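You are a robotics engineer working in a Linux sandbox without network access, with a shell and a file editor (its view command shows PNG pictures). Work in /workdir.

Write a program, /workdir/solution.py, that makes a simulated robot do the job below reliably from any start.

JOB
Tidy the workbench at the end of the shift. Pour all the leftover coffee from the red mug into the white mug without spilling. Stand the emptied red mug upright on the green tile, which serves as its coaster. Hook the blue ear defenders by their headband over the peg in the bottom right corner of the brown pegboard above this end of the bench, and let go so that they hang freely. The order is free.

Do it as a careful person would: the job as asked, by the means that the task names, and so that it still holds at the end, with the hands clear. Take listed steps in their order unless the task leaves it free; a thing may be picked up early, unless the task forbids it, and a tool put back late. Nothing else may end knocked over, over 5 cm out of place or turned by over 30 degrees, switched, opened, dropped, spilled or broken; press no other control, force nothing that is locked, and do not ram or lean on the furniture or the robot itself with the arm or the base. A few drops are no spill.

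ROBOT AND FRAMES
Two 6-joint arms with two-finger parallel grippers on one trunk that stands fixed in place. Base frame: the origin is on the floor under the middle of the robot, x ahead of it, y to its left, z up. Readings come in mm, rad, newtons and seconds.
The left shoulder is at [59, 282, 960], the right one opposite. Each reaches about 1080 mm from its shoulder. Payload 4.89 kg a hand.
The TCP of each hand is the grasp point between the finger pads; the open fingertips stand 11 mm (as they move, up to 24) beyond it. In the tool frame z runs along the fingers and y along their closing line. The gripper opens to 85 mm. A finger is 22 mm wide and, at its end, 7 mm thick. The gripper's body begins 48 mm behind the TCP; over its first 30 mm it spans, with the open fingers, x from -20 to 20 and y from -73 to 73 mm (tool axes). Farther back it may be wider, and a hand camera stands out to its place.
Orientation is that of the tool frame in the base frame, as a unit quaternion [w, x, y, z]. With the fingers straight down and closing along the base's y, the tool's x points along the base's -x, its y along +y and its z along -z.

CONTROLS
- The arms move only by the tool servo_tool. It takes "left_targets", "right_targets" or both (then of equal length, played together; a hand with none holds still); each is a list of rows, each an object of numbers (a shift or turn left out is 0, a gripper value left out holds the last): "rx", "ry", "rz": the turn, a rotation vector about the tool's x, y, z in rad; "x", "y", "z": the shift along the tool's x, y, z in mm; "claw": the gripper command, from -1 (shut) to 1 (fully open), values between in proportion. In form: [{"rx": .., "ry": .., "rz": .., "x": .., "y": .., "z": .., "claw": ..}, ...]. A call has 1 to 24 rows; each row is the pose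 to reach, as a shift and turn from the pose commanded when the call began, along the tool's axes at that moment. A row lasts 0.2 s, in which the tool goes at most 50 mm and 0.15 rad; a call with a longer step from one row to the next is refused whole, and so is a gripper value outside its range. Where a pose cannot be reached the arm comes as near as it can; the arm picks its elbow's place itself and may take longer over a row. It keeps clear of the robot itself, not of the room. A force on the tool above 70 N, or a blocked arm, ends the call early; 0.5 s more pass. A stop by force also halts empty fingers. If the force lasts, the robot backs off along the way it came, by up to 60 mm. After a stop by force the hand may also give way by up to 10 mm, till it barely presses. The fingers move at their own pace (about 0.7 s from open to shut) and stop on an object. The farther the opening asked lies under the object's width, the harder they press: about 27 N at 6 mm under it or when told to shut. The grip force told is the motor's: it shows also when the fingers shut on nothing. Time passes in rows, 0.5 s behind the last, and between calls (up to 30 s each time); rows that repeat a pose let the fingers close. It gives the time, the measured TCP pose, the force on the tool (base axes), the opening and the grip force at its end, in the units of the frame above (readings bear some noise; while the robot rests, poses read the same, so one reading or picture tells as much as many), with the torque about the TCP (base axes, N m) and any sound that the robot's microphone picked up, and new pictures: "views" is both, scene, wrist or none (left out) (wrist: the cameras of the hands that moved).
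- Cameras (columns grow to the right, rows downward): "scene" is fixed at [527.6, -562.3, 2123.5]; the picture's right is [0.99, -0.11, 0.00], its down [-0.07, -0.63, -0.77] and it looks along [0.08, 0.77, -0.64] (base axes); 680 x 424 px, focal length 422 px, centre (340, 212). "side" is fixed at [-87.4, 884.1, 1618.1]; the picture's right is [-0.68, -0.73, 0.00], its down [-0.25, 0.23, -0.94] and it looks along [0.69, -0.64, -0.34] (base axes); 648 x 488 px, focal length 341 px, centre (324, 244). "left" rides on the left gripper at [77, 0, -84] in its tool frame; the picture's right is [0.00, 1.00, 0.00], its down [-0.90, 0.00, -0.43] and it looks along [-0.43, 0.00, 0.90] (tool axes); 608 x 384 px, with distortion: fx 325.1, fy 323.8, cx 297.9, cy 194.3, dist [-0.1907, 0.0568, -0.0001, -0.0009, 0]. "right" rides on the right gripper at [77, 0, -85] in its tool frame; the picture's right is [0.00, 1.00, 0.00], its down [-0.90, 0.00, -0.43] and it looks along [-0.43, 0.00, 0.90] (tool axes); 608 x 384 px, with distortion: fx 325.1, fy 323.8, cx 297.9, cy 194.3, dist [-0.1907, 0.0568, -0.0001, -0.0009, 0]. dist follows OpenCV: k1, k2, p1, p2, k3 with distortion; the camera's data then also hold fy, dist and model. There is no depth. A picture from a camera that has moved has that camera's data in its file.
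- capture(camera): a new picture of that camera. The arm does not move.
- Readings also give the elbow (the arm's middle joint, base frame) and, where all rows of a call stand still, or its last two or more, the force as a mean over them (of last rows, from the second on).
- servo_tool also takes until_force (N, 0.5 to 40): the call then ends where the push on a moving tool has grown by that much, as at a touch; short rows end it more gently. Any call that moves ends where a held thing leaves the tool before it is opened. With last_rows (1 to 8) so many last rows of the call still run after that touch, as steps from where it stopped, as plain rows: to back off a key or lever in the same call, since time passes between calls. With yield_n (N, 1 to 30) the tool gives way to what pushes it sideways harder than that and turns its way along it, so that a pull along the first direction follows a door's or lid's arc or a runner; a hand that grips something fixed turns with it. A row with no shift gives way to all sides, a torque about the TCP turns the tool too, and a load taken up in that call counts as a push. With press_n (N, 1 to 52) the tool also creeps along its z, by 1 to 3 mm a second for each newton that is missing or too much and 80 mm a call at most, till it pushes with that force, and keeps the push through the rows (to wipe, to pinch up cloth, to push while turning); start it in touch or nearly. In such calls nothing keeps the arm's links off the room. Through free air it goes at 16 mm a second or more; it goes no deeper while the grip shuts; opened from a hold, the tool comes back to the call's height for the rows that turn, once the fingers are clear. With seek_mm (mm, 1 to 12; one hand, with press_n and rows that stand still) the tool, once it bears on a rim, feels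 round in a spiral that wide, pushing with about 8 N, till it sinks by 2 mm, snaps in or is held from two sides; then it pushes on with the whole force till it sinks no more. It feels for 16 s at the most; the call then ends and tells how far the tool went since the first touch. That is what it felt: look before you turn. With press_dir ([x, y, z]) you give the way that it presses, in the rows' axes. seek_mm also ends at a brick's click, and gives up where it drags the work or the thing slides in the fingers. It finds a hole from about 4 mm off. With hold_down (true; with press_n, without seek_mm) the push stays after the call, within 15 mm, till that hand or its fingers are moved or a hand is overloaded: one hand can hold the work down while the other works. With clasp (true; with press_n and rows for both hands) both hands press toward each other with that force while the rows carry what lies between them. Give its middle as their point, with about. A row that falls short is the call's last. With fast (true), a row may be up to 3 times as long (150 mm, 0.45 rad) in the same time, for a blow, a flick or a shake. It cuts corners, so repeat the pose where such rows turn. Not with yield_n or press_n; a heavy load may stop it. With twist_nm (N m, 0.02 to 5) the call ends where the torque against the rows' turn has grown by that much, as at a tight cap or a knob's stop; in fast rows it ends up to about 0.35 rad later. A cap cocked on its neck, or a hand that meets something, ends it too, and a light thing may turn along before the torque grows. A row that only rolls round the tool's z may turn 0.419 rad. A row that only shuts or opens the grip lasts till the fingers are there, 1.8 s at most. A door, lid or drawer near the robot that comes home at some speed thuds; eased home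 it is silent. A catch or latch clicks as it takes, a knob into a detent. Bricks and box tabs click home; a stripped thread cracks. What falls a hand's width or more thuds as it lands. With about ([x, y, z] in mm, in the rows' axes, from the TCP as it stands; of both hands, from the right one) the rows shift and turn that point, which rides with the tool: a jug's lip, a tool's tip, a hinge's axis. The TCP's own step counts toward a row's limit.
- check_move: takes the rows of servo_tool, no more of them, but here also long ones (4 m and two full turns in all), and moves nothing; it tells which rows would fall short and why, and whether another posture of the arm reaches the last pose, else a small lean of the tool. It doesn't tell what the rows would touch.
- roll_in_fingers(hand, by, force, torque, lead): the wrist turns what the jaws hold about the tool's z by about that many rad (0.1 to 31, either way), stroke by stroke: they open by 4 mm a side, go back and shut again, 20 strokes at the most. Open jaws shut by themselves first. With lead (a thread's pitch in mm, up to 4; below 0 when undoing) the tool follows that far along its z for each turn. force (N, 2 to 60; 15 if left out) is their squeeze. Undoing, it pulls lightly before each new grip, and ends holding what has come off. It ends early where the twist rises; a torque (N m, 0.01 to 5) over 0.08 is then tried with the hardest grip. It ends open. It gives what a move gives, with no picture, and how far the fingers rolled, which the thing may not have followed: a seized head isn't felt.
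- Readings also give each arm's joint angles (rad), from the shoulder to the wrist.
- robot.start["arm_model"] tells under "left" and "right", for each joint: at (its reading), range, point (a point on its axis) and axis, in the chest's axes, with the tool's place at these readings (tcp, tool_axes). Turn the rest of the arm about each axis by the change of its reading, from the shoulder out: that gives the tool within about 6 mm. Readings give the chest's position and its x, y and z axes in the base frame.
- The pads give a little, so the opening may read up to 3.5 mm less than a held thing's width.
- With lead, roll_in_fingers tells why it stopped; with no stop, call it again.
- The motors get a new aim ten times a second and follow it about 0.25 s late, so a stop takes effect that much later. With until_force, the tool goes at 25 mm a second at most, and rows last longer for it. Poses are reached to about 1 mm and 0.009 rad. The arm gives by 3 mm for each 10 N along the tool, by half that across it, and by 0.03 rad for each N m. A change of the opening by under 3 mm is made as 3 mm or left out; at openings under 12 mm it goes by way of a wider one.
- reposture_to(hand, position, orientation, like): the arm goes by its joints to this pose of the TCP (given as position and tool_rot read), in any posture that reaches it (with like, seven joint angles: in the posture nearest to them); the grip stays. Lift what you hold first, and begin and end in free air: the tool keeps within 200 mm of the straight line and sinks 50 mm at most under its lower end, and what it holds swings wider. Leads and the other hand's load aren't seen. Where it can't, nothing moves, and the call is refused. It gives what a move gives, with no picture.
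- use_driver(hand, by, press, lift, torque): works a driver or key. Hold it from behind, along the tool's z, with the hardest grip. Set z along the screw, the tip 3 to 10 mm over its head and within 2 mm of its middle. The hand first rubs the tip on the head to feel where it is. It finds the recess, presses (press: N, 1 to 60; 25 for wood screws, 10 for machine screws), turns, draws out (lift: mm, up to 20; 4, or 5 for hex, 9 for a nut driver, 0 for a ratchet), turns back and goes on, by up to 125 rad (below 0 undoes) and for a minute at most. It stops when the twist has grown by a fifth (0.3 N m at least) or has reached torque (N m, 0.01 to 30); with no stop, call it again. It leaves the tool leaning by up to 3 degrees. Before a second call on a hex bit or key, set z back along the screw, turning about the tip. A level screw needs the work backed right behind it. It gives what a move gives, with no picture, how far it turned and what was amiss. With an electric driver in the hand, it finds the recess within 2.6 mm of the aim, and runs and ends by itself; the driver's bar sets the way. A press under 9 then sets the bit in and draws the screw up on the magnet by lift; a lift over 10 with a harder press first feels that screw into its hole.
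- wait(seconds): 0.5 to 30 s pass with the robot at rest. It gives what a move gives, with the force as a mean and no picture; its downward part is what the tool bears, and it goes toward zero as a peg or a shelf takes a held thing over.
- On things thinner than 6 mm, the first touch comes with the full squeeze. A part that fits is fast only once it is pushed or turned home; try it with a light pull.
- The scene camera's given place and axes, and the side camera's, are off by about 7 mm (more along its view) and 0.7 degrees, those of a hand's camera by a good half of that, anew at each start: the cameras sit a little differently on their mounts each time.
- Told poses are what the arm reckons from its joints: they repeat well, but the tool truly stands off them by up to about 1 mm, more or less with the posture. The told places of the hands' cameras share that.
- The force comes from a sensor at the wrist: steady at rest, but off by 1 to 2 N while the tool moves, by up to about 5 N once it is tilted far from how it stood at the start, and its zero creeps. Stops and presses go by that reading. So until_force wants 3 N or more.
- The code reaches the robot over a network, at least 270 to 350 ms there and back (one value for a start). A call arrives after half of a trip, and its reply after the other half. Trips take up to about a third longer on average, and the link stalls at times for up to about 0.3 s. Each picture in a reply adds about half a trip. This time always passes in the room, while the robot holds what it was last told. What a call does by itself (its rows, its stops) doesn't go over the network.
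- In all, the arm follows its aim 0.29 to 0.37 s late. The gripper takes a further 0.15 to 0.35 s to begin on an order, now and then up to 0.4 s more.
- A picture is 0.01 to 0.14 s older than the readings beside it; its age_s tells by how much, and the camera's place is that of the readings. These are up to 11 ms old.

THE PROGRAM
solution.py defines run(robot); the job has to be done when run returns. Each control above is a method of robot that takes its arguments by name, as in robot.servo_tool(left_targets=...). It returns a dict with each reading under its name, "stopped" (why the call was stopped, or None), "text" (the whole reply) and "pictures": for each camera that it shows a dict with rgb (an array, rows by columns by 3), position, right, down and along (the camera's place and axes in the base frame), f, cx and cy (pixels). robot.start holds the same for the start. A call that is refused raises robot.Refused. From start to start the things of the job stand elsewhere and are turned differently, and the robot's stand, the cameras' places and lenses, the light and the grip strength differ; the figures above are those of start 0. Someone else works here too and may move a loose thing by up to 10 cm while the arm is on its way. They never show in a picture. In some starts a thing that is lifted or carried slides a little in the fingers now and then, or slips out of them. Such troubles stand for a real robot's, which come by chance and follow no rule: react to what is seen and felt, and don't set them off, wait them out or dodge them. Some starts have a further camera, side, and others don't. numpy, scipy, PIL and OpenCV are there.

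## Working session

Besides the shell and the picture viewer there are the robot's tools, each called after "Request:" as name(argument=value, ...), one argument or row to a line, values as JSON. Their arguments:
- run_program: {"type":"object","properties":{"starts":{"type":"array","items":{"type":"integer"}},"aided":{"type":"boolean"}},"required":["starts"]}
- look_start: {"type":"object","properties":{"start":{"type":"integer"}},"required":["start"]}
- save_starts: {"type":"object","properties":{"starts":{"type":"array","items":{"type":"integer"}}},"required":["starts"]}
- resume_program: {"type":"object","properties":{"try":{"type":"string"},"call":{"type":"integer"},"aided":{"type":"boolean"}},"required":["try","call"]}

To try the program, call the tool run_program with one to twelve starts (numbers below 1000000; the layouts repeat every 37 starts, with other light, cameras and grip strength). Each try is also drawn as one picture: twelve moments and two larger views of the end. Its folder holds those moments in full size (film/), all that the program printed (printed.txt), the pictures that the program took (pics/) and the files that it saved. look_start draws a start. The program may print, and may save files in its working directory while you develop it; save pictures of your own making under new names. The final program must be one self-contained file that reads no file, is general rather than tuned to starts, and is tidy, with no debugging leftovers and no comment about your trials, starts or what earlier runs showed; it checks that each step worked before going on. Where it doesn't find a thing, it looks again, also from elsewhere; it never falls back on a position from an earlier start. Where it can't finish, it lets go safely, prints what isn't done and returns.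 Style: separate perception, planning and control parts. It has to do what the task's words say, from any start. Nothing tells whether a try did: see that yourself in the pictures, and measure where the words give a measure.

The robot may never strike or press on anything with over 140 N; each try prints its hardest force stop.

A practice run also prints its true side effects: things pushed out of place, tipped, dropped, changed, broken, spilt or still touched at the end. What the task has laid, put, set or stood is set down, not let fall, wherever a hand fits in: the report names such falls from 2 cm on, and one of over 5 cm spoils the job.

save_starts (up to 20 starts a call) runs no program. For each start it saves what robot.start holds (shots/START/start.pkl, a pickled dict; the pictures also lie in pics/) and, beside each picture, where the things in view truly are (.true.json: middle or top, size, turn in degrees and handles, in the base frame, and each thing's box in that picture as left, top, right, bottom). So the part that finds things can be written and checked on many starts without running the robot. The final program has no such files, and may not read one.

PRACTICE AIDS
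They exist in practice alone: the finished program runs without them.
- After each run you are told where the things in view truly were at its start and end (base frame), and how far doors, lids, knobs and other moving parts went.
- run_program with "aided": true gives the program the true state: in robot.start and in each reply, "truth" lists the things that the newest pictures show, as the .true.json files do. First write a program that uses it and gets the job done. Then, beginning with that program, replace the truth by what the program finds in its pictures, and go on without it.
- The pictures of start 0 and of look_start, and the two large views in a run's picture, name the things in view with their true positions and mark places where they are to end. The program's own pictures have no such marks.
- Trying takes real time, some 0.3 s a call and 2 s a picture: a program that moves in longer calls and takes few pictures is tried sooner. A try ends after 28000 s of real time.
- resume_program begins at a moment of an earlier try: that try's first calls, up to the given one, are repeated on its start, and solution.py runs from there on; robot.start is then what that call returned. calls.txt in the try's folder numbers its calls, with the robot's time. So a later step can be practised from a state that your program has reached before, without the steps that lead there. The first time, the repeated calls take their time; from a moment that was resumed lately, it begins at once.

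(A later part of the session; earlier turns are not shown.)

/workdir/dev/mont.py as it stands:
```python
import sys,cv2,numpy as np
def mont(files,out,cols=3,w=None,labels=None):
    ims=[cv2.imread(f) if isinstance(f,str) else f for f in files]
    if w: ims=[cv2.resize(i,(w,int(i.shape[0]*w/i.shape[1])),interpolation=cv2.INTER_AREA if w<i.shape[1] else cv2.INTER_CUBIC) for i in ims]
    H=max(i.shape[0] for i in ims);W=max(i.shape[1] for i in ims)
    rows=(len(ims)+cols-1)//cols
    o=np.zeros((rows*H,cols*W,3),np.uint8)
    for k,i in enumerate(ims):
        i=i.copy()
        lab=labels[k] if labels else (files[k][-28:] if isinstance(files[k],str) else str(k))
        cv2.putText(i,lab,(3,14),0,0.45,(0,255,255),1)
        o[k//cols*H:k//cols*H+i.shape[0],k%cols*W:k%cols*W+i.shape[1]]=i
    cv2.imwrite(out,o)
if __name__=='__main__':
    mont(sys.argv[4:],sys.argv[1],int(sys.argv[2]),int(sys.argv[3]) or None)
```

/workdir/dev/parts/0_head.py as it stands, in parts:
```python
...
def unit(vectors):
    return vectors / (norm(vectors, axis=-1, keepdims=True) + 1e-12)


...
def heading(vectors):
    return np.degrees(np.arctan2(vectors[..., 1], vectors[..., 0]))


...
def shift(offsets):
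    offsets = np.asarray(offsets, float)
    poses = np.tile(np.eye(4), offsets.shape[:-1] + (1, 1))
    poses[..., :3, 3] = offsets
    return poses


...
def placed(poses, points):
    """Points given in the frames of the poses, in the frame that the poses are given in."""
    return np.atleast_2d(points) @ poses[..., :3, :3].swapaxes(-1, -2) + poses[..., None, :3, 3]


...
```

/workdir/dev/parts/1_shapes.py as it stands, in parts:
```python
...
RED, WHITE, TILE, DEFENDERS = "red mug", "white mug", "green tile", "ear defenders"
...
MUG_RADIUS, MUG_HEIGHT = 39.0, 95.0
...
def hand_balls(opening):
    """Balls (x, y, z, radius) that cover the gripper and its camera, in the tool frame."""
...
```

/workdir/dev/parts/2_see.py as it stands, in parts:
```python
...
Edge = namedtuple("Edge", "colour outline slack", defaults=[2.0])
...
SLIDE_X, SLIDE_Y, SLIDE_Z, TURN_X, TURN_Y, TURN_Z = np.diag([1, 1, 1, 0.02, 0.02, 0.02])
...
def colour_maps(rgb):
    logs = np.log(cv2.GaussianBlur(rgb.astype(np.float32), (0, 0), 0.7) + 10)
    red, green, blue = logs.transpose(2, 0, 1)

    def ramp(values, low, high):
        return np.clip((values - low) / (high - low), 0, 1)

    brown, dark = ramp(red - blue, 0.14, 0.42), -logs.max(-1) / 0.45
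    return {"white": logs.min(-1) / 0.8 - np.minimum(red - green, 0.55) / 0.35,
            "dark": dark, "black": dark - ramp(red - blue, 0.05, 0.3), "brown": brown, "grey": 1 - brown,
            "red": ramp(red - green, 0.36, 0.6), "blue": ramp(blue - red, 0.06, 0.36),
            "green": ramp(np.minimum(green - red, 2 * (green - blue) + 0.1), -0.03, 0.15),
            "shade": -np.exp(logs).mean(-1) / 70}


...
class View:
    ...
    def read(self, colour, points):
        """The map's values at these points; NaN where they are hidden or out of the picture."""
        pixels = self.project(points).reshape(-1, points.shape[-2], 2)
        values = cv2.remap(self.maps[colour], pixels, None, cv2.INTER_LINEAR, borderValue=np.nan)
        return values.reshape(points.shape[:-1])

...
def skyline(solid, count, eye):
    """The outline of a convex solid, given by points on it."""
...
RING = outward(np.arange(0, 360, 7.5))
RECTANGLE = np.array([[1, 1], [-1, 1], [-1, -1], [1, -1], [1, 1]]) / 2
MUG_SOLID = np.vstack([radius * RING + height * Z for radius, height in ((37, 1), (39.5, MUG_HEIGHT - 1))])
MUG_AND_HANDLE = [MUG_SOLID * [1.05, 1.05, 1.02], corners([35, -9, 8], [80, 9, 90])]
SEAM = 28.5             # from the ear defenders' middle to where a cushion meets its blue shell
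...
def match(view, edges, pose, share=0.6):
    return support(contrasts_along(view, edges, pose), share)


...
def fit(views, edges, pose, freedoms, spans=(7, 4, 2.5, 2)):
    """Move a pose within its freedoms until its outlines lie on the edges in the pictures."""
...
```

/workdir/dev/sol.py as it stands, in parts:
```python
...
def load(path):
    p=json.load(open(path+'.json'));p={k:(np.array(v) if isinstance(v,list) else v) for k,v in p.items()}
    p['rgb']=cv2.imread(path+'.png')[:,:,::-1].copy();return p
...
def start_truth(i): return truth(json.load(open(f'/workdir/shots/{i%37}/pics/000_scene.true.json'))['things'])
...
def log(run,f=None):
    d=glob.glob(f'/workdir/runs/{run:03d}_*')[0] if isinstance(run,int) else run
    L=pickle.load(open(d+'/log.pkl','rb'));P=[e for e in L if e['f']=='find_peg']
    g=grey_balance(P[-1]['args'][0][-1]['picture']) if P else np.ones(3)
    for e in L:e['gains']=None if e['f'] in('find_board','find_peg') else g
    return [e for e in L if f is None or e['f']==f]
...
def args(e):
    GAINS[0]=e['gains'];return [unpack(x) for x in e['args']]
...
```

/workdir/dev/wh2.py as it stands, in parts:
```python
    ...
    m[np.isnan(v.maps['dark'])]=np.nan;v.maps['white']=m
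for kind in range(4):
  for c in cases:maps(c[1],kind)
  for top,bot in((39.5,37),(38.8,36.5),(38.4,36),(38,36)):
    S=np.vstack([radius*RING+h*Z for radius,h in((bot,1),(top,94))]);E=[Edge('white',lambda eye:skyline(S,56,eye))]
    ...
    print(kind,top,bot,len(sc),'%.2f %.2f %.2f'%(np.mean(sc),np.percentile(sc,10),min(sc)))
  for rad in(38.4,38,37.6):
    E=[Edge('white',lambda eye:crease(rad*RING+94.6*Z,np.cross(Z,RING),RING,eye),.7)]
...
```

```bash
cd /workdir/dev; sed -i 's/for kind in range(4)/for kind in (0,2)/; s/((39.5,37),(38.8,36.5),(38.4,36),(38,36))/((40,37),(40.5,37),(41,37),(41.5,37),(40.5,38.5),(41,38.5),(41,39.5),(41,36))/; s/in(38.4,38,37.6)/in(38.4,38.8,39.2,39.6)/' wh2.py; python3 wh2.py; grep -A25 '"mug"' ../shots/0/pics/000_scene.true.json | tr -d ' \n' | head -c 700
```

```text
0 40 37 29 0.91 0.86 0.69
0 40.5 37 29 0.92 0.86 0.73
0 41 37 29 0.92 0.82 0.74
0 41.5 37 29 0.89 0.80 0.67
0 40.5 38.5 29 0.92 0.86 0.73
0 41 38.5 29 0.92 0.82 0.74
0 41 39.5 29 0.91 0.81 0.74
0 41 36 29 0.92 0.83 0.74
   red 38.4 39 0.97 0.92 0.77
   red 38.8 39 0.96 0.83 0.79
   red 39.2 39 0.93 0.75 0.62
   red 39.6 39 0.78 0.63 0.55
2 40 37 29 0.93 0.89 0.73
2 40.5 37 29 0.93 0.87 0.77
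2 41 37 29 0.93 0.85 0.78
2 41.5 37 29 0.91 0.82 0.72
2 40.5 38.5 29 0.93 0.87 0.77
2 41 38.5 29 0.93 0.84 0.78
2 41 39.5 29 0.93 0.82 0.78
2 41 36 29 0.93 0.85 0.78
   red 38.4 39 0.98 0.93 0.81
   red 38.8 39 0.97 0.87 0.80
   red 39.2 39 0.94 0.79 0.66
   red 39.6 39 0.82 0.67 0.60
{"time_s":0.0,"things":[{"name":"mug","centre":[601.0,136.0,907.0],"size":[116.0,78.0,95.0],"yaw":-105.0,"tilt":0,"foot_top_z":[860.0,955.0],"handles":[[587.0,84.0,915.0]],"box":[328,344,354,386]},{"name":"mug","centre":[758.0,300.0,907.0],"size":[116.0,78.0,95.0],"yaw":0.0,"tilt":0,"foot_top_z":[860.0,955.0],"handles":[[812.0,300.0,915.0]],"box":[363,303,397,338]},{"name":"subwaytile","centre":[881.0,111.0,864.0],"size":[150.0,75.0,8.0],"yaw":106.0,"tilt":0,"foot_top_z":[860.0,868.0],"box":[406,350,441,378]},{"name":"eardefenders","centre":[412.0,444.0,901.0],"size":[126.0,191.0,82.0],"yaw":164.0,"tilt":0,"foot_top_z":[860.0,942.0],"handles":[[388.0,358.0,877.0]],"box":[260,275,299,325]},{"
```

```bash
cd /workdir/dev; python3 - <<'E'
p='parts/2_see.py';s=open(p).read()
s=s.replace("logs.min(-1) / 0.8 - np.minimum(red - green, 0.55) / 0.35","logs.min(-1) / 0.6 - np.minimum(red - green, 0.55) / 0.3")
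s=s.replace("((37, 1), (39.5, MUG_HEIGHT - 1))","((37.5, 1), (40.3, MUG_HEIGHT - 1))").replace("MUG_SOLID * [1.05, 1.05, 1.02]","MUG_SOLID * [1.03, 1.03, 1.02]")
open(p,'w').write(s)
E
python3 - <<'E'
from sol import *
st=pickle.load(open('/workdir/shots/0/start.pkl','rb'))
m=st['arm_model']['left']
for k in m: print(k,np.round(np.array(m[k]),2).tolist())
for i in range(37):
    th,peg,room=start_truth(i);r=inv(room)
    def f(n):
        T=r@th[n];return '%5.0f %5.0f %4.0f'%(T[0,3],T[1,3],heading(T[:3,0]))
    side=1 if room[1,3]>0 else -1
    print(i,'sh',placed(r,[59,282*side,0])[0][:2],'R',f(RED),'W',f(WHITE),'T',f(TILE),'E',f(DEFENDERS))
E
cat t2.py
```

```text
at [0.01, -0.07, 0.0, 1.41, 1.35, 1.57, 0.01]
range [[-2.97, 2.97], [-1.66, 1.95], [0.0, 0.0], [0.03, 2.86], [-1.15, 4.76], [-2.97, 2.97], [-3.05, 3.05]]
point [[60.0, 420.0, 0.0], [58.8, 282.0, 0.0], [58.8, 282.0, 0.0], [31.8, 413.3, 424.1], [413.9, 409.8, 511.5], [412.8, 282.8, 511.5], [512.8, 281.9, 411.5]]
axis [[0.0, 0.0, -1.0], [0.01, 1.0, 0.0], [0.0, 0.0, 0.0], [0.01, 1.0, 0.0], [-0.01, -1.0, 0.0], [1.0, -0.01, 0.0], [-0.0, 0.0, 1.0]]
from sol import *
seen=set()
for i in range(37):
    th,peg,room=start_truth(i)
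    if room is None: print(i,'no peg');continue
    key=tuple(np.round(spot(room)/20))+(round(heading(room[:3,0])),)
    if key in seen: continue
    seen.add(key)
    st=pickle.load(open(f'/workdir/shots/{i}/start.pkl','rb'))
    side='left' if room[1,3]>0 else 'right';other='right' if side=='left' else 'left'
    P=Planner(Arm(side,st),{});P.room=room
    O=Arm(other,st);P.other_arm=O.body(shift([330,O.sign*400,1330])@frame(-X,-Z))
    pose=aimed([360,P.arm.sign*320,1500],np.array([1360,P.arm.sign*320,1500]),Z,0)
    out=[]
    for aside in (-260,-220,-130,-60,0,60,130,220):
        try: p=P.look_at_board(pose,placed(room,[0,100,1520])[0],aside);out.append(f"{aside}:{placed(inv(room),spot(p.poses[0]@CAMERA_MOUNT))[0].round()}")
        except Setback: out.append(f"{aside}:X")
    print(i,spot(room),heading(room[:3,0]).round(),*out)Traceback (most recent call last):
    return bound(*args, **kwds)
numpy._core._exceptions._UFuncOutputCastingError: Cannot cast ufunc 'multiply' output from dtype('float64') to dtype('bool') with casting rule 'same_kind'

During handling of the above exception, another exception occurred:

Traceback (most recent call last):
  File "<stdin>", line 4, in <module>
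numpy._core._exceptions._UFuncOutputCastingError: Cannot cast ufunc 'multiply' output from dtype('float64') to dtype('bool') with casting rule 'same_kind'
```

```bash
cd /workdir/dev; python3 - <<'E'
from sol import *
for i in range(37):
    th,peg,room=start_truth(i)
    if room is None: print(i,'no peg',list(th));continue
    r=inv(room)
    def f(n):
        if n not in th:return '?'
        T=r@th[n];return '%5.0f %5.0f %4.0f'%(T[0,3],T[1,3],heading(T[:3,0]))
    side=1 if room[1,3]>0 else -1
    print('%2d'%i,'sh %5.0f %5.0f'%tuple(placed(r,[59,282*side,0])[0][:2]),'R',f(RED),' W',f(WHITE),' T',f(TILE),' E',f(DEFENDERS))
E
cat plantest.py
```

```text
 0 sh  -968   -20 R  -421  -148 -105  W  -288    -2    0  T  -146  -191  106  E  -602   186  164
 1 sh  -968    30 R  -488  -194 -155  W  -335    79  -95  T  -237  -168   66  E  -550   204  175
 2 sh  -968   -20 R  -604  -202  100  W  -530    24   68  T  -303  -156  106  E  -565   204   51
 3 sh  -968    30 R  -402  -166  117  W  -233    18  -78  T  -149  -154  -22  E  -488    16  -99
 4 sh  -968    30 R  -471  -105  -60  W  -378    20  143  T  -148  -178   -2  E  -554    97   81
 5 sh  -786  -409 R  -624  -132  165  W  -395  -103  -18  T  -377  -223    0  E  -588    71   37
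 6 sh  -968   -70 R  -419  -106  167  W  -277   -15  -81  T   -88  -186  -99  E  -584    97   46
 7 sh  -968    30 R  -661   -88   68  W  -526   -77   85  T  -358  -155 -148  E  -617   197    2
 8 sh  -785  -460 R  -584  -160   32  W  -408   -10   12  T  -354  -190   -9  E  -650   133 -103
 9 sh  -968   -20 R  -633   -79 -178  W  -338   -32   -5  T  -265  -175  148  E  -480   -20   -8
10 sh  -968    30 R  -442  -131   81  W  -327    73    5  T  -255  -164   87  E  -588   149  154
11 sh  -968    30 R  -508  -129   -9  W  -327    80  -20  T   -94  -207  169  E  -584   122  155
12 sh  -968   -20 R  -622  -155   39  W  -453   -67    5  T  -306  -192   28  E  -585    78   -9
13 sh  -968    30 R  -549  -184 -113  W  -258    36  -91  T  -261  -210   -5  E  -519   -20  -68
14 sh  -968   -20 R  -494  -181   66  W  -355    21  129  T  -258  -180 -159  E  -569   125  176
15 sh  -968    30 R  -595  -184 -131  W  -436    42   55  T  -461  -181   65  E  -574    38   90
16 sh  -968    30 R  -523  -170 -156  W  -247    49 -119  T  -232  -164 -154  E  -592    37 -109
17 sh  -968   -20 R  -399  -161 -164  W  -271    26  128  T  -101  -190  151  E  -412    38   90
18 sh  -968    30 R  -578  -185 -150  W  -326    34   73  T  -113  -183  146  E  -580     4   46
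19 sh  -835  -409 R  -619  -163 -100  W  -330    91 -178  T  -466  -160  -19  E  -589    76   38
20 sh  -968    30 R  -599  -146  177  W  -196  -171  -65  T  -349  -207    5  E  -498    36 -113
21 sh  -968    30 R  -650  -215   24  W  -647   -18   81  T  -343  -157    6  E  -599   257 -158
22 sh  -968    30 R  -662  -188   75  W  -319    -2 -104  T  -254  -167   28  E  -652   182  -83
23 sh  -968    30 R  -642  -127 -109  W  -298   -19 -137  T  -275  -188   39  E  -467    65   92
24 sh  -968   -20 R  -523  -121 -143  W  -466    41  -18  T  -182  -201  148  E  -555   242   92
25 sh  -968    30 R  -335   -95 -174  W  -352    33   77  T  -131  -187   63  E  -513     2   94
26 sh  -968    30 R  -547  -144   87  W  -280    31  -97  T  -198  -181  -35  E  -510    50 -104
27 sh  -968    30 R  -486  -151  -68  W  -361   -20  -12  T  -264  -174   83  E  -490    66  178
28 sh  -968    30 R  -587  -101 -163  W  -406    73 -152  T  -292  -190  -13  E  -627   149 -167
29 sh  -786  -409 R  -626  -106  -51  W  -434    66  -66  T  -453  -155  -70  E  -634   170 -151
30 sh  -968    30 R  -630  -169   94  W  -430    61  158  T  -438  -129   79  E  -649   -15   -7
31 sh  -968    30 R  -529  -194   33  W  -448    -7    4  T  -347  -179  100  E  -584    44   29
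32 sh  -968    30 R  -610  -177 -122  W  -388    16 -130  T  -410  -177    5  E  -566     4   -1
33 sh  -968   -20 R  -495  -101    4  W  -271   -57   96  T  -185  -190 -167  E  -624   152 -167
34 sh  -968   -20 R  -631  -201   87  W  -308  -150 -164  T   -97  -194  -33  E  -556   108  112
35 sh  -968   -20 R  -527  -184 -132  W  -270    -7  113  T  -318  -165  -76  E  -670   -46  -87
36 sh  -968    30 R  -589   -57  -92  W  -332    11 -174  T  -241  -156  -17  E  -643   136  -63
import sys,json,pickle,time,types
import numpy as np
src=''.join(open(f'/workdir/dev/parts/{n}.py').read() for n in('0_head','1_shapes','3_plan'))
exec(compile(src,'sol','exec'))
def truth(things):
    o={};mugs=[t for t in things if t['name']=='mug']
    for n,m in zip((RED,WHITE),mugs):
        c=np.array(m['centre'])-19*outward(m['yaw']);o[n]=resting(n,c[0],c[1],m['yaw'])
    for t in things:
        if t['name']=='subway tile':o[TILE]=resting(TILE,*t['centre'][:2],t['yaw'])
        if t['name']=='ear defenders':
            c=np.array(t['centre'])-46*outward(t['yaw']+90);o[DEFENDERS]=resting(DEFENDERS,c[0],c[1],t['yaw'])
        if 'hook' in t['name']:
            peg=shift(t['top'])@turn(Z,t['yaw']+90)@shift([28,0,0])
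    room=peg@shift([0,-80,-1602])
    return o,peg,room
def test(i,rng=None,verbose=True):
    s=pickle.load(open(f'/workdir/shots/{i}/start.pkl','rb'))
    th,peg,room=truth(json.load(open(f'/workdir/shots/{i}/pics/000_scene.true.json'))['things'])
    moved=''
    if rng is not None:
        for _ in range(100):
            n=list(th)[rng.integers(4)];T=shift(rng.uniform(40,100)*outward(rng.uniform(0,360)))@th[n]
            T=shift(spot(T))@turn(Z,rng.uniform(-30,30))@shift(-spot(T))@T
            l=spot(inv(room)@T)
            if -650<l[0]<-90 and l[1]>-215 and all(norm(spot(T)[:2]-spot(P)[:2])>130 for k,P in th.items() if k!=n):th[n]=T;moved=n;break
    side='left' if peg[1,3]>0 else 'right';arm=Arm(side,s);P=Planner(arm,th);P.room=room
    oth=Arm('right' if side=='left' else 'left',s);home=lambda a:shift([330,400*a.sign,1330])@frame(-X,-Z)
    P.other_arm=np.vstack([oth.links(oth.solve(home(oth)[None])[0])[1][0],placed_balls(home(oth),hand_balls(85))])
    cur=home(arm);out=[];t0=time.time()
    def rows(p,v=30,w=5):
        d,a=apart(p.route[:-1],p.route[1:]);return int(np.maximum(d/v,a/w).sum())
    def info(p,**k):
        j,sl,g=P.check(p.poses,**k);return f'[s{sl.min():.2f} g{g.min():.0f} r{rows(p)}]'
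    try:
        for n in(WHITE,TILE,RED,DEFENDERS):
            p=P.look_down(cur,spot(th[n])+40*Z,280);cur=p.poses[0];c=cur@CAMERA_MOUNT
            out.append(f'{np.degrees(np.arccos(unit(spot(c)-spot(th[n])-40*Z)[2])):.0f}')
        p=P.pick_defenders(cur,peg);G=p.choice;L=Load(DEFENDERS,G)
        out.append(f'ED x{G[0,3]:.0f} y{G[1,3]:.0f} g{np.degrees(np.arcsin(G[1,2])):.0f} t{heading(G[:3,1])%180-0:.0f}'+info(p,opening=61,touch=[DEFENDERS]))
        cur=shift(LIFT*Z)@p.poses[-1];p=P.hang(cur,peg,L);out.append(f'hang{p.choice}'+info(p,load=L,opening=61,touch=[DEFENDERS]))
        cur=p.poses[-1];del th[DEFENDERS]
        p=P.look_down(cur,spot(th[RED])+40*Z,280);cur=p.poses[0]
        p=P.pick_mug(cur,True);G=p.choice;L=Load(RED,G)
        out.append(f'mug p{-np.degrees(np.arcsin(G[2,2])):.0f} o{heading(G[:3,2]):.0f} h{heading(p.poses[-1][:3,2]):.0f}'+info(p,touch=[RED]))
        cur=shift(LIFT*Z)@p.poses[-1]
        p=P.peek(cur,spot(th[WHITE])+95*Z,L,P.pour(cur,L).poses[0]);cur=p.poses[0];out.append(f'pk{rows(p)}')
        p=P.pour(cur,L);out.append(f'pour d{wrapped(p.choice[0])} l{p.choice[1]-heading(G[:3,2]):.0f}'+info(p,load=L,opening=78));cur=p.poses[0]
        p=P.peek(cur,spot(th[TILE]),L,P.stand(cur,spot(th[TILE])+8*Z,L).poses[0]);cur=p.poses[0];out.append(f'pk{rows(p)}')
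        p=P.stand(cur,spot(th[TILE])+8*Z,L);out.append(f'stand h{heading(p.poses[-1][:3,2]):.0f}'+info(p,load=L,touch=[RED]))
        ok=True
    except Setback as e: out.append('FAIL '+str(e));ok=False
    if verbose or not ok:print(i,moved,' '.join(out),f'{time.time()-t0:.0f}s',flush=True)
    return ok
if __name__=='__main__':
    if sys.argv[1]=='rand':
        rng=np.random.default_rng(int(sys.argv[2]));print(sum(test(i,rng,False) for i in range(37)))
    else:
        for i in(range(37) if sys.argv[1]=='all' else map(int,sys.argv[1:])):test(i)
```

```bash
cd /workdir/dev; cat exp3.py; cat t3.py; for r in 014 015 016 017; do echo == $r; grep -v "^\[.*go " ../runs/${r}_start2/printed.txt | cut -c1-170 | head -30; done
```

```text
def run(robot):
    robot.start["pictures"]=robot.capture(camera="left")["pictures"]
    h=Hand(robot,"left");h.correction=CORR;grasp=LOAD.grasp;mug=h.pose@inv(grasp)
    for cycle in range(12):
        load=Load(RED,inv(mug)@h.pose);t0=h.reading["time_s"];out=[];base=h.pose
        for i in range(6):
            goal=shift([70*(i%2),0,55])@base
            st=h._follow(goal,SLOW if i==0 else STEADY,4)
            v,tool=h.view();r=find_held(v,tool,load) if h.opening>70 else None
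            if r is None: out.append(f"t{h.reading['time_s']-t0:.0f} LOST w{h.opening}");break
            new=Load(RED,inv(r)@tool);d=norm(spot(new.grasp)-spot(load.grasp));load=new
            if d>1.5: out.append(f"t{h.reading['time_s']-t0:.0f} slide {d:.1f}")
        if r is not None:
            h._follow(shift([0,0,45])@base,STEADY,4)
            h._follow(mug@load.grasp,SLOW,4)
        h.grip(85)
        h._follow(shift(15*Z)@h.pose,SLOW,4);h._follow(mug_approach(mug,grasp)[0],STEADY,4)
        v,tool=h.view();m=find(v,RED,spot(mug)*[1,1,0]+860*Z+lattice(120,60),mug)
        print(cycle,out,None if m is None else spot(m))
        if m is None:break
        mug=shift(spot(m)-spot(mug))@mug
        h._follow(mug_approach(mug,grasp),Pace(12,2),4);h.grip(0)
from sol import *
for d in sorted(glob.glob('/workdir/runs/01[01]_*')):
    out=[];last=None
    for e in log(d,'find_held'):
        l=e['args'][2]
        if l[1]!=RED or e['result'] is None:continue
        tool=e['args'][1];T=e['result'];t=min([t for t in e['truth'] if t['name']=='mug'],key=lambda t:norm(t['centre']-placed(T,[18.5,0,47.5])[0]))
        rim=placed(inv(tool)@T,95*Z)[0];before=placed(inv(l[2]),95*Z)[0]
        c=placed(inv(tool),t['centre'])[0]
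        dc=np.zeros(3) if last is None or e['n']-last[1]>8 else c-last[0];last=(c,e['n'])
        if norm(rim-before)>2 or norm(dc)>2.5:
            out.append(f"   #{e['n']} g {-tool[2,:3]} rim {rim-before} true centre {dc} tilt {t['tilt']} est {np.degrees(np.arccos(min(1,T[2,2]))):.0f} tcp in mug {spot(inv(T)@tool)}")
    print(d);print('\n'.join(out))
== 014
start 155.8 [423.1, 99.8, 925.8] F [0.2, -0.5, 0.0] w 77.2 (array([ 0.5,  0.1, 64.5]), array([ 0., -0., 99.])) None
lift 161.6 [422.6, 99.4, 1043.4] F [0.4, -0.5, -4.9] w 77.2 (array([ 0.5,  0.2, 64.5]), array([-0.1,  0. , 99. ])) None
carry 165.8 [495.2, 165.8, 1092.8] F [0.1, -0.3, -1.5] w 66.0 None stopped in row 11 (left hand): the held thing left the tool; the commanded pose is now the measured one
carry 167.1 [495.3, 165.9, 1092.7] F [-0.2, -0.6, -1.6] w 0.0 None stopped in row 1 (left hand): the held thing left the tool; the commanded pose is now the measured one
== 015
start 155.8 [423.1, 99.8, 925.8] F [0.2, -0.5, 0.0] w 77.2 (array([ 0.5,  0.1, 64.5]), array([ 0., -0., 99.])) None
lift 161.6 [422.6, 99.4, 1043.4] F [0.4, -0.5, -4.9] w 77.2 (array([ 0.5,  0.2, 64.5]), array([-0.1,  0. , 99. ])) None
carry 165.4 [495.5, 165.8, 1092.4] F [0.0, -0.4, -4.9] w 77.2 (array([ 0.3, -0.1, 72.8]), array([-0.,  0., 99.])) None
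carry 169.0 [595.2, 165.7, 1092.8] F [-0.8, -0.4, -4.4] w 77.2 (array([ 0.3, -0.1, 72.8]), array([-0.,  0., 99.])) None
carry 172.5 [495.3, 165.4, 1092.5] F [0.2, -0.1, -4.9] w 77.2 (array([ 0.3, -0.1, 72.8]), array([-0. ,  0.1, 99. ])) None
carry 176.1 [595.0, 165.8, 1093.6] F [-0.1, -0.2, -4.9] w 77.5 (array([ 0.1, -0.3, 79.8]), array([-0. ,  0.1, 99. ])) None
carry 179.6 [495.8, 165.4, 1092.8] F [0.5, -0.6, -5.1] w 77.5 (array([ 0. , -0.4, 79.8]), array([-0. ,  0.1, 99. ])) None
carry 183.2 [596.1, 165.7, 1093.1] F [-0.7, -0.6, -4.9] w 77.5 (array([ 0. , -0.4, 79.8]), array([-0.,  0., 99.])) None
carry 186.9 [495.5, 165.9, 1092.8] F [0.8, -0.5, -4.3] w 77.5 (array([ 0. , -0.4, 79.8]), array([-0. ,  0.1, 99. ])) None
carry 190.5 [595.2, 165.4, 1092.9] F [-0.7, -0.2, -5.5] w 77.5 (array([ 0. , -0.4, 79.8]), array([-0.,  0., 99.])) None
carry 194.0 [495.5, 165.2, 1092.8] F [0.5, -0.5, -5.2] w 77.5 (array([ 0. , -0.4, 79.8]), array([-0.,  0., 99.])) None
carry 197.5 [595.5, 165.6, 1093.2] F [-0.3, -0.6, -5.3] w 77.5 (array([ 0. , -0.4, 79.8]), array([-0.,  0., 99.])) None
== 016
0 ['t13 slide 3.9'] [426.2  99.2 860. ]
1 ['t16 slide 4.2'] [428.2  98.8 860. ]
2 [] [429.3  99.  860. ]
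3 ['t10 slide 5.2'] [430.6  98.8 860. ]
4 ['t13 slide 2.8'] [432.7  97.7 860. ]
5 [] [432.1  98.8 860. ]
6 ['t3 slide 1.6', 't19 slide 3.0'] [432.9  98.8 860. ]
7 ['t6 slide 6.5', 't9 slide 3.9'] [436.   97.8 860. ]
8 ['t13 slide 4.8'] [438.6  96.8 860. ]
9 [] [437.4  96.7 860. ]
10 [] [439.1  95.8 860. ]
11 ['t3 slide 4.7'] [440.3  95.1 860. ]
== 017
0 ['t7 slide 4.8'] [425.7  98.4 860. ]
1 ['t6 slide 6.7'] [429.1  98.4 860. ]
2 ['t9 slide 6.5'] [431.6  97.  860. ]
3 ['t3 slide 27.0'] [431.7  98.  860. ]
4 [] [431.2  98.6 860. ]
5 [] [430.7  99.1 860. ]
6 ['t6 slide 6.5', 't13 slide 4.8'] [433.7  98.1 860. ]
7 ['t3 slide 8.1'] [436.5  95.9 860. ]
8 ['t6 slide 6.6'] [438.6  94.9 860. ]
9 ['t9 slide 2.6', 't16 slide 5.4'] [441.9  93.6 860. ]
10 ['t3 slide 1.5', 't10 slide 4.0'] [443.3  93.8 860. ]
11 ['t3 slide 5.7'] [445.4  93.  860. ]
```

```bash
cd /workdir/dev; python3 t3.py 2>&1 | cut -c1-220 | tail -40
```

```text
   #129 g [-0.9 -0.   0.5] rim [ 0.4 -0.   2.6] true centre [-0.4  0.5  0.8] tilt 2 est 1 tcp in mug [-5.4 -5.5 64.8]
   #133 g [-0. -0.  1.] rim [ 0.  -0.  -1.4] true centre [2.3 0.1 2. ] tilt 58 est 60 tcp in mug [-4.6 -4.7 64.3]
   #145 g [-0.5 -0.   0.8] rim [-1.1 -0.1  0.7] true centre [-2.7 -1.9  2.2] tilt 25 est 28 tcp in mug [-4.6 -4.7 65.7]
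   #152 g [-0.9 -0.   0.5] rim [-5.7  0.2  4.7] true centre [-5.8  0.2  3.6] tilt 2 est 0 tcp in mug [-5.5 -5.4 72.9]
/workdir/runs/011_start19
   #67 g [-0.9  0.   0.5] rim [-2.5 -0.1  1.1] true centre [0.2 0.3 2.3] tilt 4 est 5 tcp in mug [-6.4  6.4 65.3]
   #84 g [-0.5  0.   0.8] rim [-3.7 -0.   3.6] true centre [2.8 0.  7. ] tilt 17 est 18 tcp in mug [-8.4  8.5 71.4]
   #88 g [-0.5  0.   0.8] rim [-2.9 -0.   5.2] true centre [-1.9 -0.6  6.7] tilt 15 est 18 tcp in mug [-9.9 10.  77. ]
/workdir/runs/011_start2
   #67 g [-0.5 -0.   0.8] rim [-11.5   0.1  13. ] true centre [0. 0. 0.] tilt 1 est 0 tcp in mug [ 1.6  2.1 82.8]
/workdir/runs/011_start23

/workdir/runs/011_start25
   #139 g [ 0.3 -0.   1. ] rim [0.3 0.1 0.3] true centre [1.  0.8 3.5] tilt 55 est 60 tcp in mug [ 1.4  0.3 71.4]
/workdir/runs/011_start29
   #147 g [-0.  0.  1.] rim [-0.6 -0.   2.3] true centre [-0.2 -0.   2.6] tilt 43 est 45 tcp in mug [-2.5  2.7 67.2]
   #151 g [0.5 0.  0.9] rim [0.6 0.1 0.5] true centre [ 2.4 -1.   1.6] tilt 69 est 75 tcp in mug [-2.9  3.3 67.1]
/workdir/runs/011_start3
   #124 g [-0.5  0.   0.8] rim [-2.7 -0.1  6.3] true centre [-2.1  1.2  6.7] tilt 10 est 10 tcp in mug [ 3.1 -1.3 77. ]
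   #136 g [0.9 0.  0.4] rim [ 5.3  0.1 -7.3] true centre [25.3  0.6 18.7] tilt 68 est 111 tcp in mug [-0.  -0.3 67.9]
   #148 g [-0.5 -0.   0.8] rim [-5.  -0.1 11.3] true centre [0. 0. 0.] tilt 1 est 15 tcp in mug [ 4.6 -1.8 79.3]
   #160 g [0.9 0.  0.5] rim [ 2.5 -0.1  0.6] true centre [19.  -0.7 12.6] tilt 64 est 116 tcp in mug [ 3.9 -1.5 77.1]
   #166 g [-0.5  0.   0.8] rim [-2.1  0.1  0.9] true centre [-20.7   0.6 -11. ] tilt 1 est 20 tcp in mug [ 4.7 -1.9 79.7]
   #169 g [-0.8 -0.   0.6] rim [-3.6 -0.1  3.6] true centre [-3.3  0.2  3.2] tilt 21 est 0 tcp in mug [ 5.3 -2.  84.8]
   #211 g [-0.7  0.   0.7] rim [ 1.8  1.4 -5.4] true centre [0. 0. 0.] tilt 9 est 0 tcp in mug [-0.1 -0.8 68.9]
   #216 g [-0.7  0.   0.7] rim [-2.2 -0.5  0.8] true centre [-2.3  2.2  1.7] tilt 7 est 0 tcp in mug [-0.9  0.1 71. ]
/workdir/runs/011_start34

/workdir/runs/011_start4

/workdir/runs/011_start5

/workdir/runs/011_start6
   #73 g [-0.5  0.   0.8] rim [-1.9  0.1  3.3] true centre [-3.5  0.1  3.3] tilt 2 est 0 tcp in mug [-0.1 -0.2 67.8]
   #85 g [ 1.  -0.   0.3] rim [ 0.5 -0.   0.2] true centre [2.9 0.1 0.4] tilt 104 est 106 tcp in mug [-0.5  0.3 67.9]
   #91 g [-0.5  0.   0.8] rim [-1.6  0.   2. ] true centre [-4.5 -0.   1.8] tilt 0 est 0 tcp in mug [-0.3  0.1 70.5]
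   #94 g [-0.5  0.   0.8] rim [-4.1  0.   5.4] true centre [-5.4 -0.3  5.8] tilt 3 est 0 tcp in mug [ 0.1 -0.3 77.2]
/workdir/runs/011_start8
   #84 g [0.7 0.  0.7] rim [1.4 0.  1.3] true centre [ 2.4 -0.8  1.7] tilt 87 est 90 tcp in mug [-3.6  3.5 65.1]
   #92 g [-0.5 -0.   0.8] rim [-3.3 -0.1  9.3] true centre [-4.5  0.2  8.1] tilt 12 est 13 tcp in mug [-6.7  6.5 74. ]
```

```bash
cd /workdir/dev; cat > top.py <<'E'
from sol import *
ims=[]
for i in range(37):
    th,peg,room=start_truth(i);p=load(f'/workdir/shots/{i}/pics/000_scene')
    ys,xs=np.meshgrid(np.arange(440,-330,-3.),np.arange(20,-740,-3.))
    P=placed(room,np.c_[xs.ravel(),ys.ravel(),np.full(xs.size,885)])-p['position']
    u=P@p['right']/(P@p['along'])*p['f']+p['cx'];v=P@p['down']/(P@p['along'])*p['f']+p['cy']
    im=cv2.remap(p['rgb'][:,:,::-1].copy(),u.reshape(xs.shape).astype(np.float32),v.reshape(xs.shape).astype(np.float32),cv2.INTER_CUBIC)
    ims.append(np.clip(im*1.3,0,255).astype(np.uint8))
mont(ims,'/tmp/m.png',8)
E
python3 top.py
```

```text
(no output)
```

View /tmp/m.png

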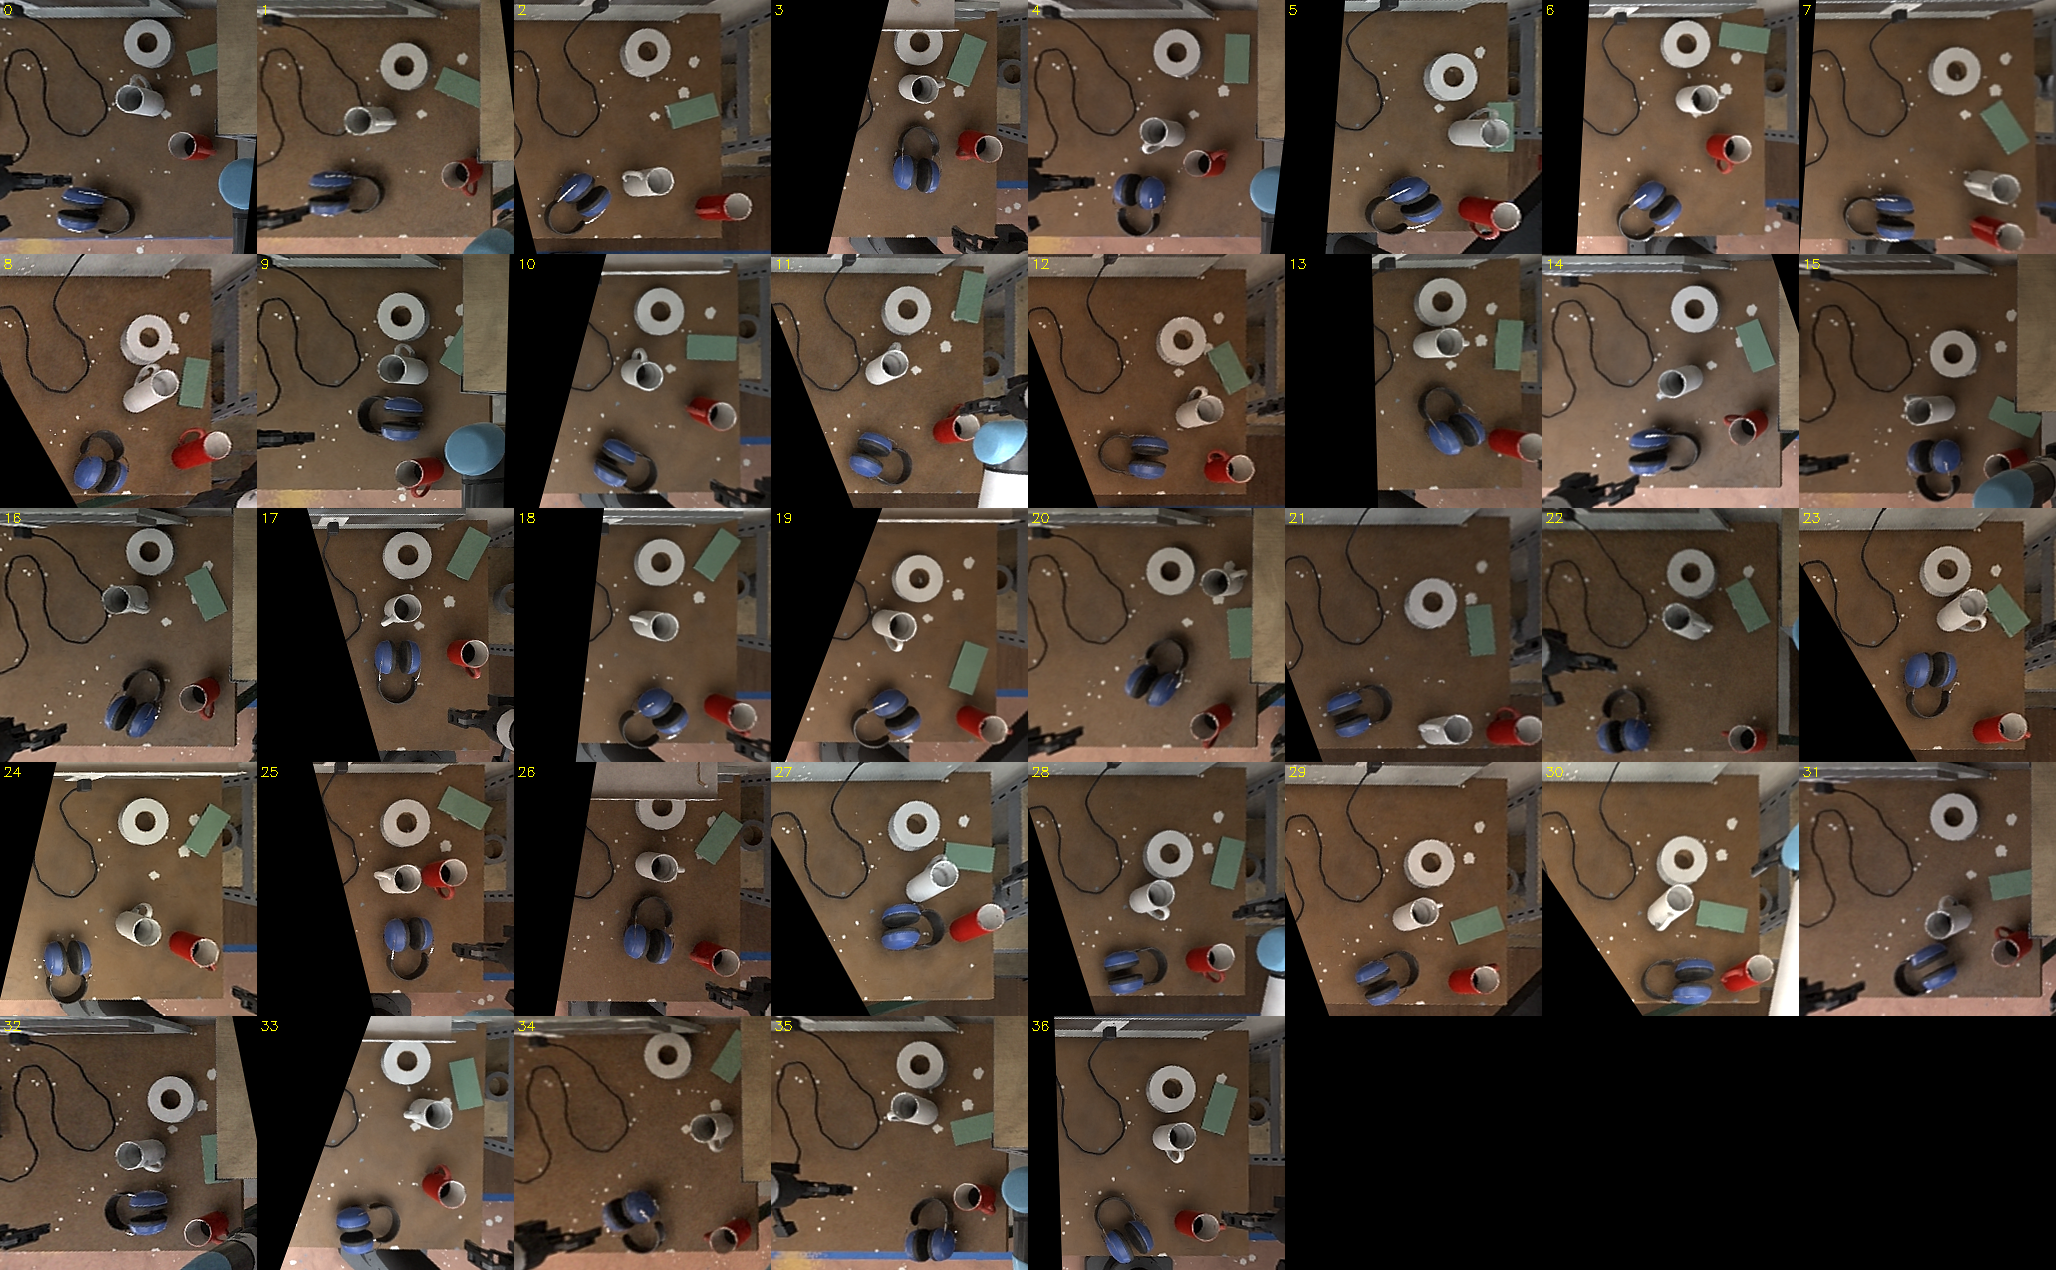

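```bash
cd /workdir/dev; cat > roll.py <<'E'
from sol import *
from scipy import ndimage
pos={}
for i in range(37):
    th,peg,room=start_truth(i);p=load(f'/workdir/shots/{i}/pics/000_scene')
    ys,xs=np.meshgrid(np.arange(150,-200,-3.),np.arange(-30,-450,-3.))
    P=placed(room,np.c_[xs.ravel(),ys.ravel(),np.full(xs.size,908)])-p['position']
    u=P@p['right']/(P@p['along'])*p['f']+p['cx'];v=P@p['down']/(P@p['along'])*p['f']+p['cy']
    im=cv2.remap(p['rgb'],u.reshape(xs.shape).astype(np.float32),v.reshape(xs.shape).astype(np.float32),cv2.INTER_CUBIC).min(-1).astype(np.float32)
    r=np.hypot(*np.mgrid[-28:29,-28:29])*3;k=((r>28)&(r<62))*1.;k/=k.sum();k2=(r<20)*1.;k3=((r>72)&(r<84))*1.
    sc=cv2.filter2D(im,-1,k-.4*k2/k2.sum()-.6*k3/k3.sum());j=np.unravel_index(sc.argmax(),sc.shape)
    pos[i]=placed(room,[xs[j],ys[j],860])[0];print(i,xs[j],ys[j],end=' | ')
pickle.dump(pos,open('rollpos.pkl','wb'));print()
for s in (6,25,3,29,8):
    vs=[];seen=set()
    for e in log(f'/workdir/runs/011_start{s}','find'):
        if e['n'] in seen:continue
        seen.add(e['n']);v=args(e)[0]
        if np.isfinite(v.read('white',(pos[s]+66*RING+48*Z)[None])).mean()>.8:vs.append(v)
    out=[]
    for R in (64,66,68,70):
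      for H in (40,44,48,52):
        S=np.vstack([R*RING+1*Z,R*RING+H*Z]);E=[Edge('white',lambda eye:skyline(S,56,eye))]
        T=fit(vs,E,shift(pos[s]),[SLIDE_X,SLIDE_Y],(15,10,7,4,2.5,2));out.append((round(float(np.mean([match(v,E,fit([v],E,T,[SLIDE_X,SLIDE_Y])) for v in vs])),2),R,H))
    print(s,len(vs),sorted(out)[::-1][:5])
E
python3 roll.py
```

```text
0 -117.0 -18.0 | 1 -180.0 -15.0 | 2 -147.0 63.0 | 3 -111.0 6.0 | 4 -144.0 -18.0 | 5 -216.0 -42.0 | 6 -117.0 21.0 | 7 -195.0 -12.0 | 8 -246.0 15.0 | 9 -171.0 -9.0 | 10 -153.0 15.0 | 11 -159.0 45.0 | 12 -249.0 -6.0 | 13 -126.0 -12.0 | 14 -144.0 -30.0 | 15 -279.0 -39.0 | 16 -111.0 -21.0 | 17 -126.0 0.0 | 18 -144.0 18.0 | 19 -192.0 12.0 | 20 -168.0 0.0 | 21 -273.0 15.0 | 22 -183.0 -18.0 | 23 -180.0 18.0 | 24 -159.0 24.0 | 25 -168.0 6.0 | 26 -120.0 12.0 | 27 -180.0 24.0 | 28 -261.0 33.0 | 29 -291.0 21.0 | 30 -288.0 33.0 | 31 -144.0 -36.0 | 32 -231.0 -84.0 | 33 -117.0 3.0 | 34 -102.0 -36.0 | 35 -132.0 -21.0 | 36 -201.0 24.0 | 
6 2 [(0.96, 64, 44), (0.91, 66, 40), (0.86, 64, 40), (0.81, 64, 48), (0.74, 66, 44)]
25 3 [(0.92, 64, 40), (0.84, 64, 44), (0.82, 66, 40), (0.76, 66, 44), (0.7, 68, 40)]
3 6 [(0.85, 64, 40), (0.79, 64, 44), (0.77, 66, 40), (0.69, 66, 44), (0.68, 64, 48)]
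29 2 [(0.97, 66, 44), (0.94, 68, 40), (0.93, 66, 52), (0.93, 66, 48), (0.93, 66, 40)]
8 2 [(0.16, 70, 48), (0.15, 70, 52), (0.15, 68, 52), (0.13, 68, 48), (0.13, 66, 52)]
```

```bash
cd /workdir/dev; cat > hb.py <<'E'
from sol import *
ims=[];lab=[]
B=hand_balls(85)
for i in range(37):
    st=pickle.load(open(f'/workdir/shots/{i}/start.pkl','rb'))
    for cam in('scene','side'):
        if cam not in st['pictures']:continue
        p=st['pictures'][cam]
        for side in('left','right'):
            T=shift(st[side+'_position']);T[:3,:3]=Rotation.from_quat(np.roll(st[side+'_tool_rot'],-1)).as_matrix()
            C=placed(T,B[:,:3])-p['position'];d=C@p['along'];u=C@p['right']/d*p['f']+p['cx'];v=C@p['down']/d*p['f']+p['cy']
            ray=unit(C[8]);H,W=p['rgb'].shape[:2]
            if abs(ray@T[:3,0])<.45 and abs(ray[2])<.6 and 40<u[8]<W-40 and 40<v[8]<H-60:
                s=700/p['f']*d[8]/250
                M=np.array([[s,0,200-s*u[8]],[0,s,170-s*v[8]]]);im=cv2.warpAffine(p['rgb'][:,:,::-1].copy(),M,(400,500),flags=cv2.INTER_CUBIC)
                im=np.clip(im*1.6,0,255).astype(np.uint8)
                for a,b,r,dd in zip(u,v,B[:,3],d):cv2.circle(im,(int(200+s*(a-u[8])),int(170+s*(b-v[8]))),int(r*p['f']/dd*s),(0,255,0),1)
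                ims.append((d[8]/p['f'],im,f'{i} {cam} {side} {ray@T[:3,0]:.2f}'))
ims.sort(key=lambda x:x[0]);print(len(ims));mont([x[1] for x in ims[:8]],'/tmp/m.png',4,labels=[x[2] for x in ims[:8]])
E
python3 hb.py
```

```text
71
```

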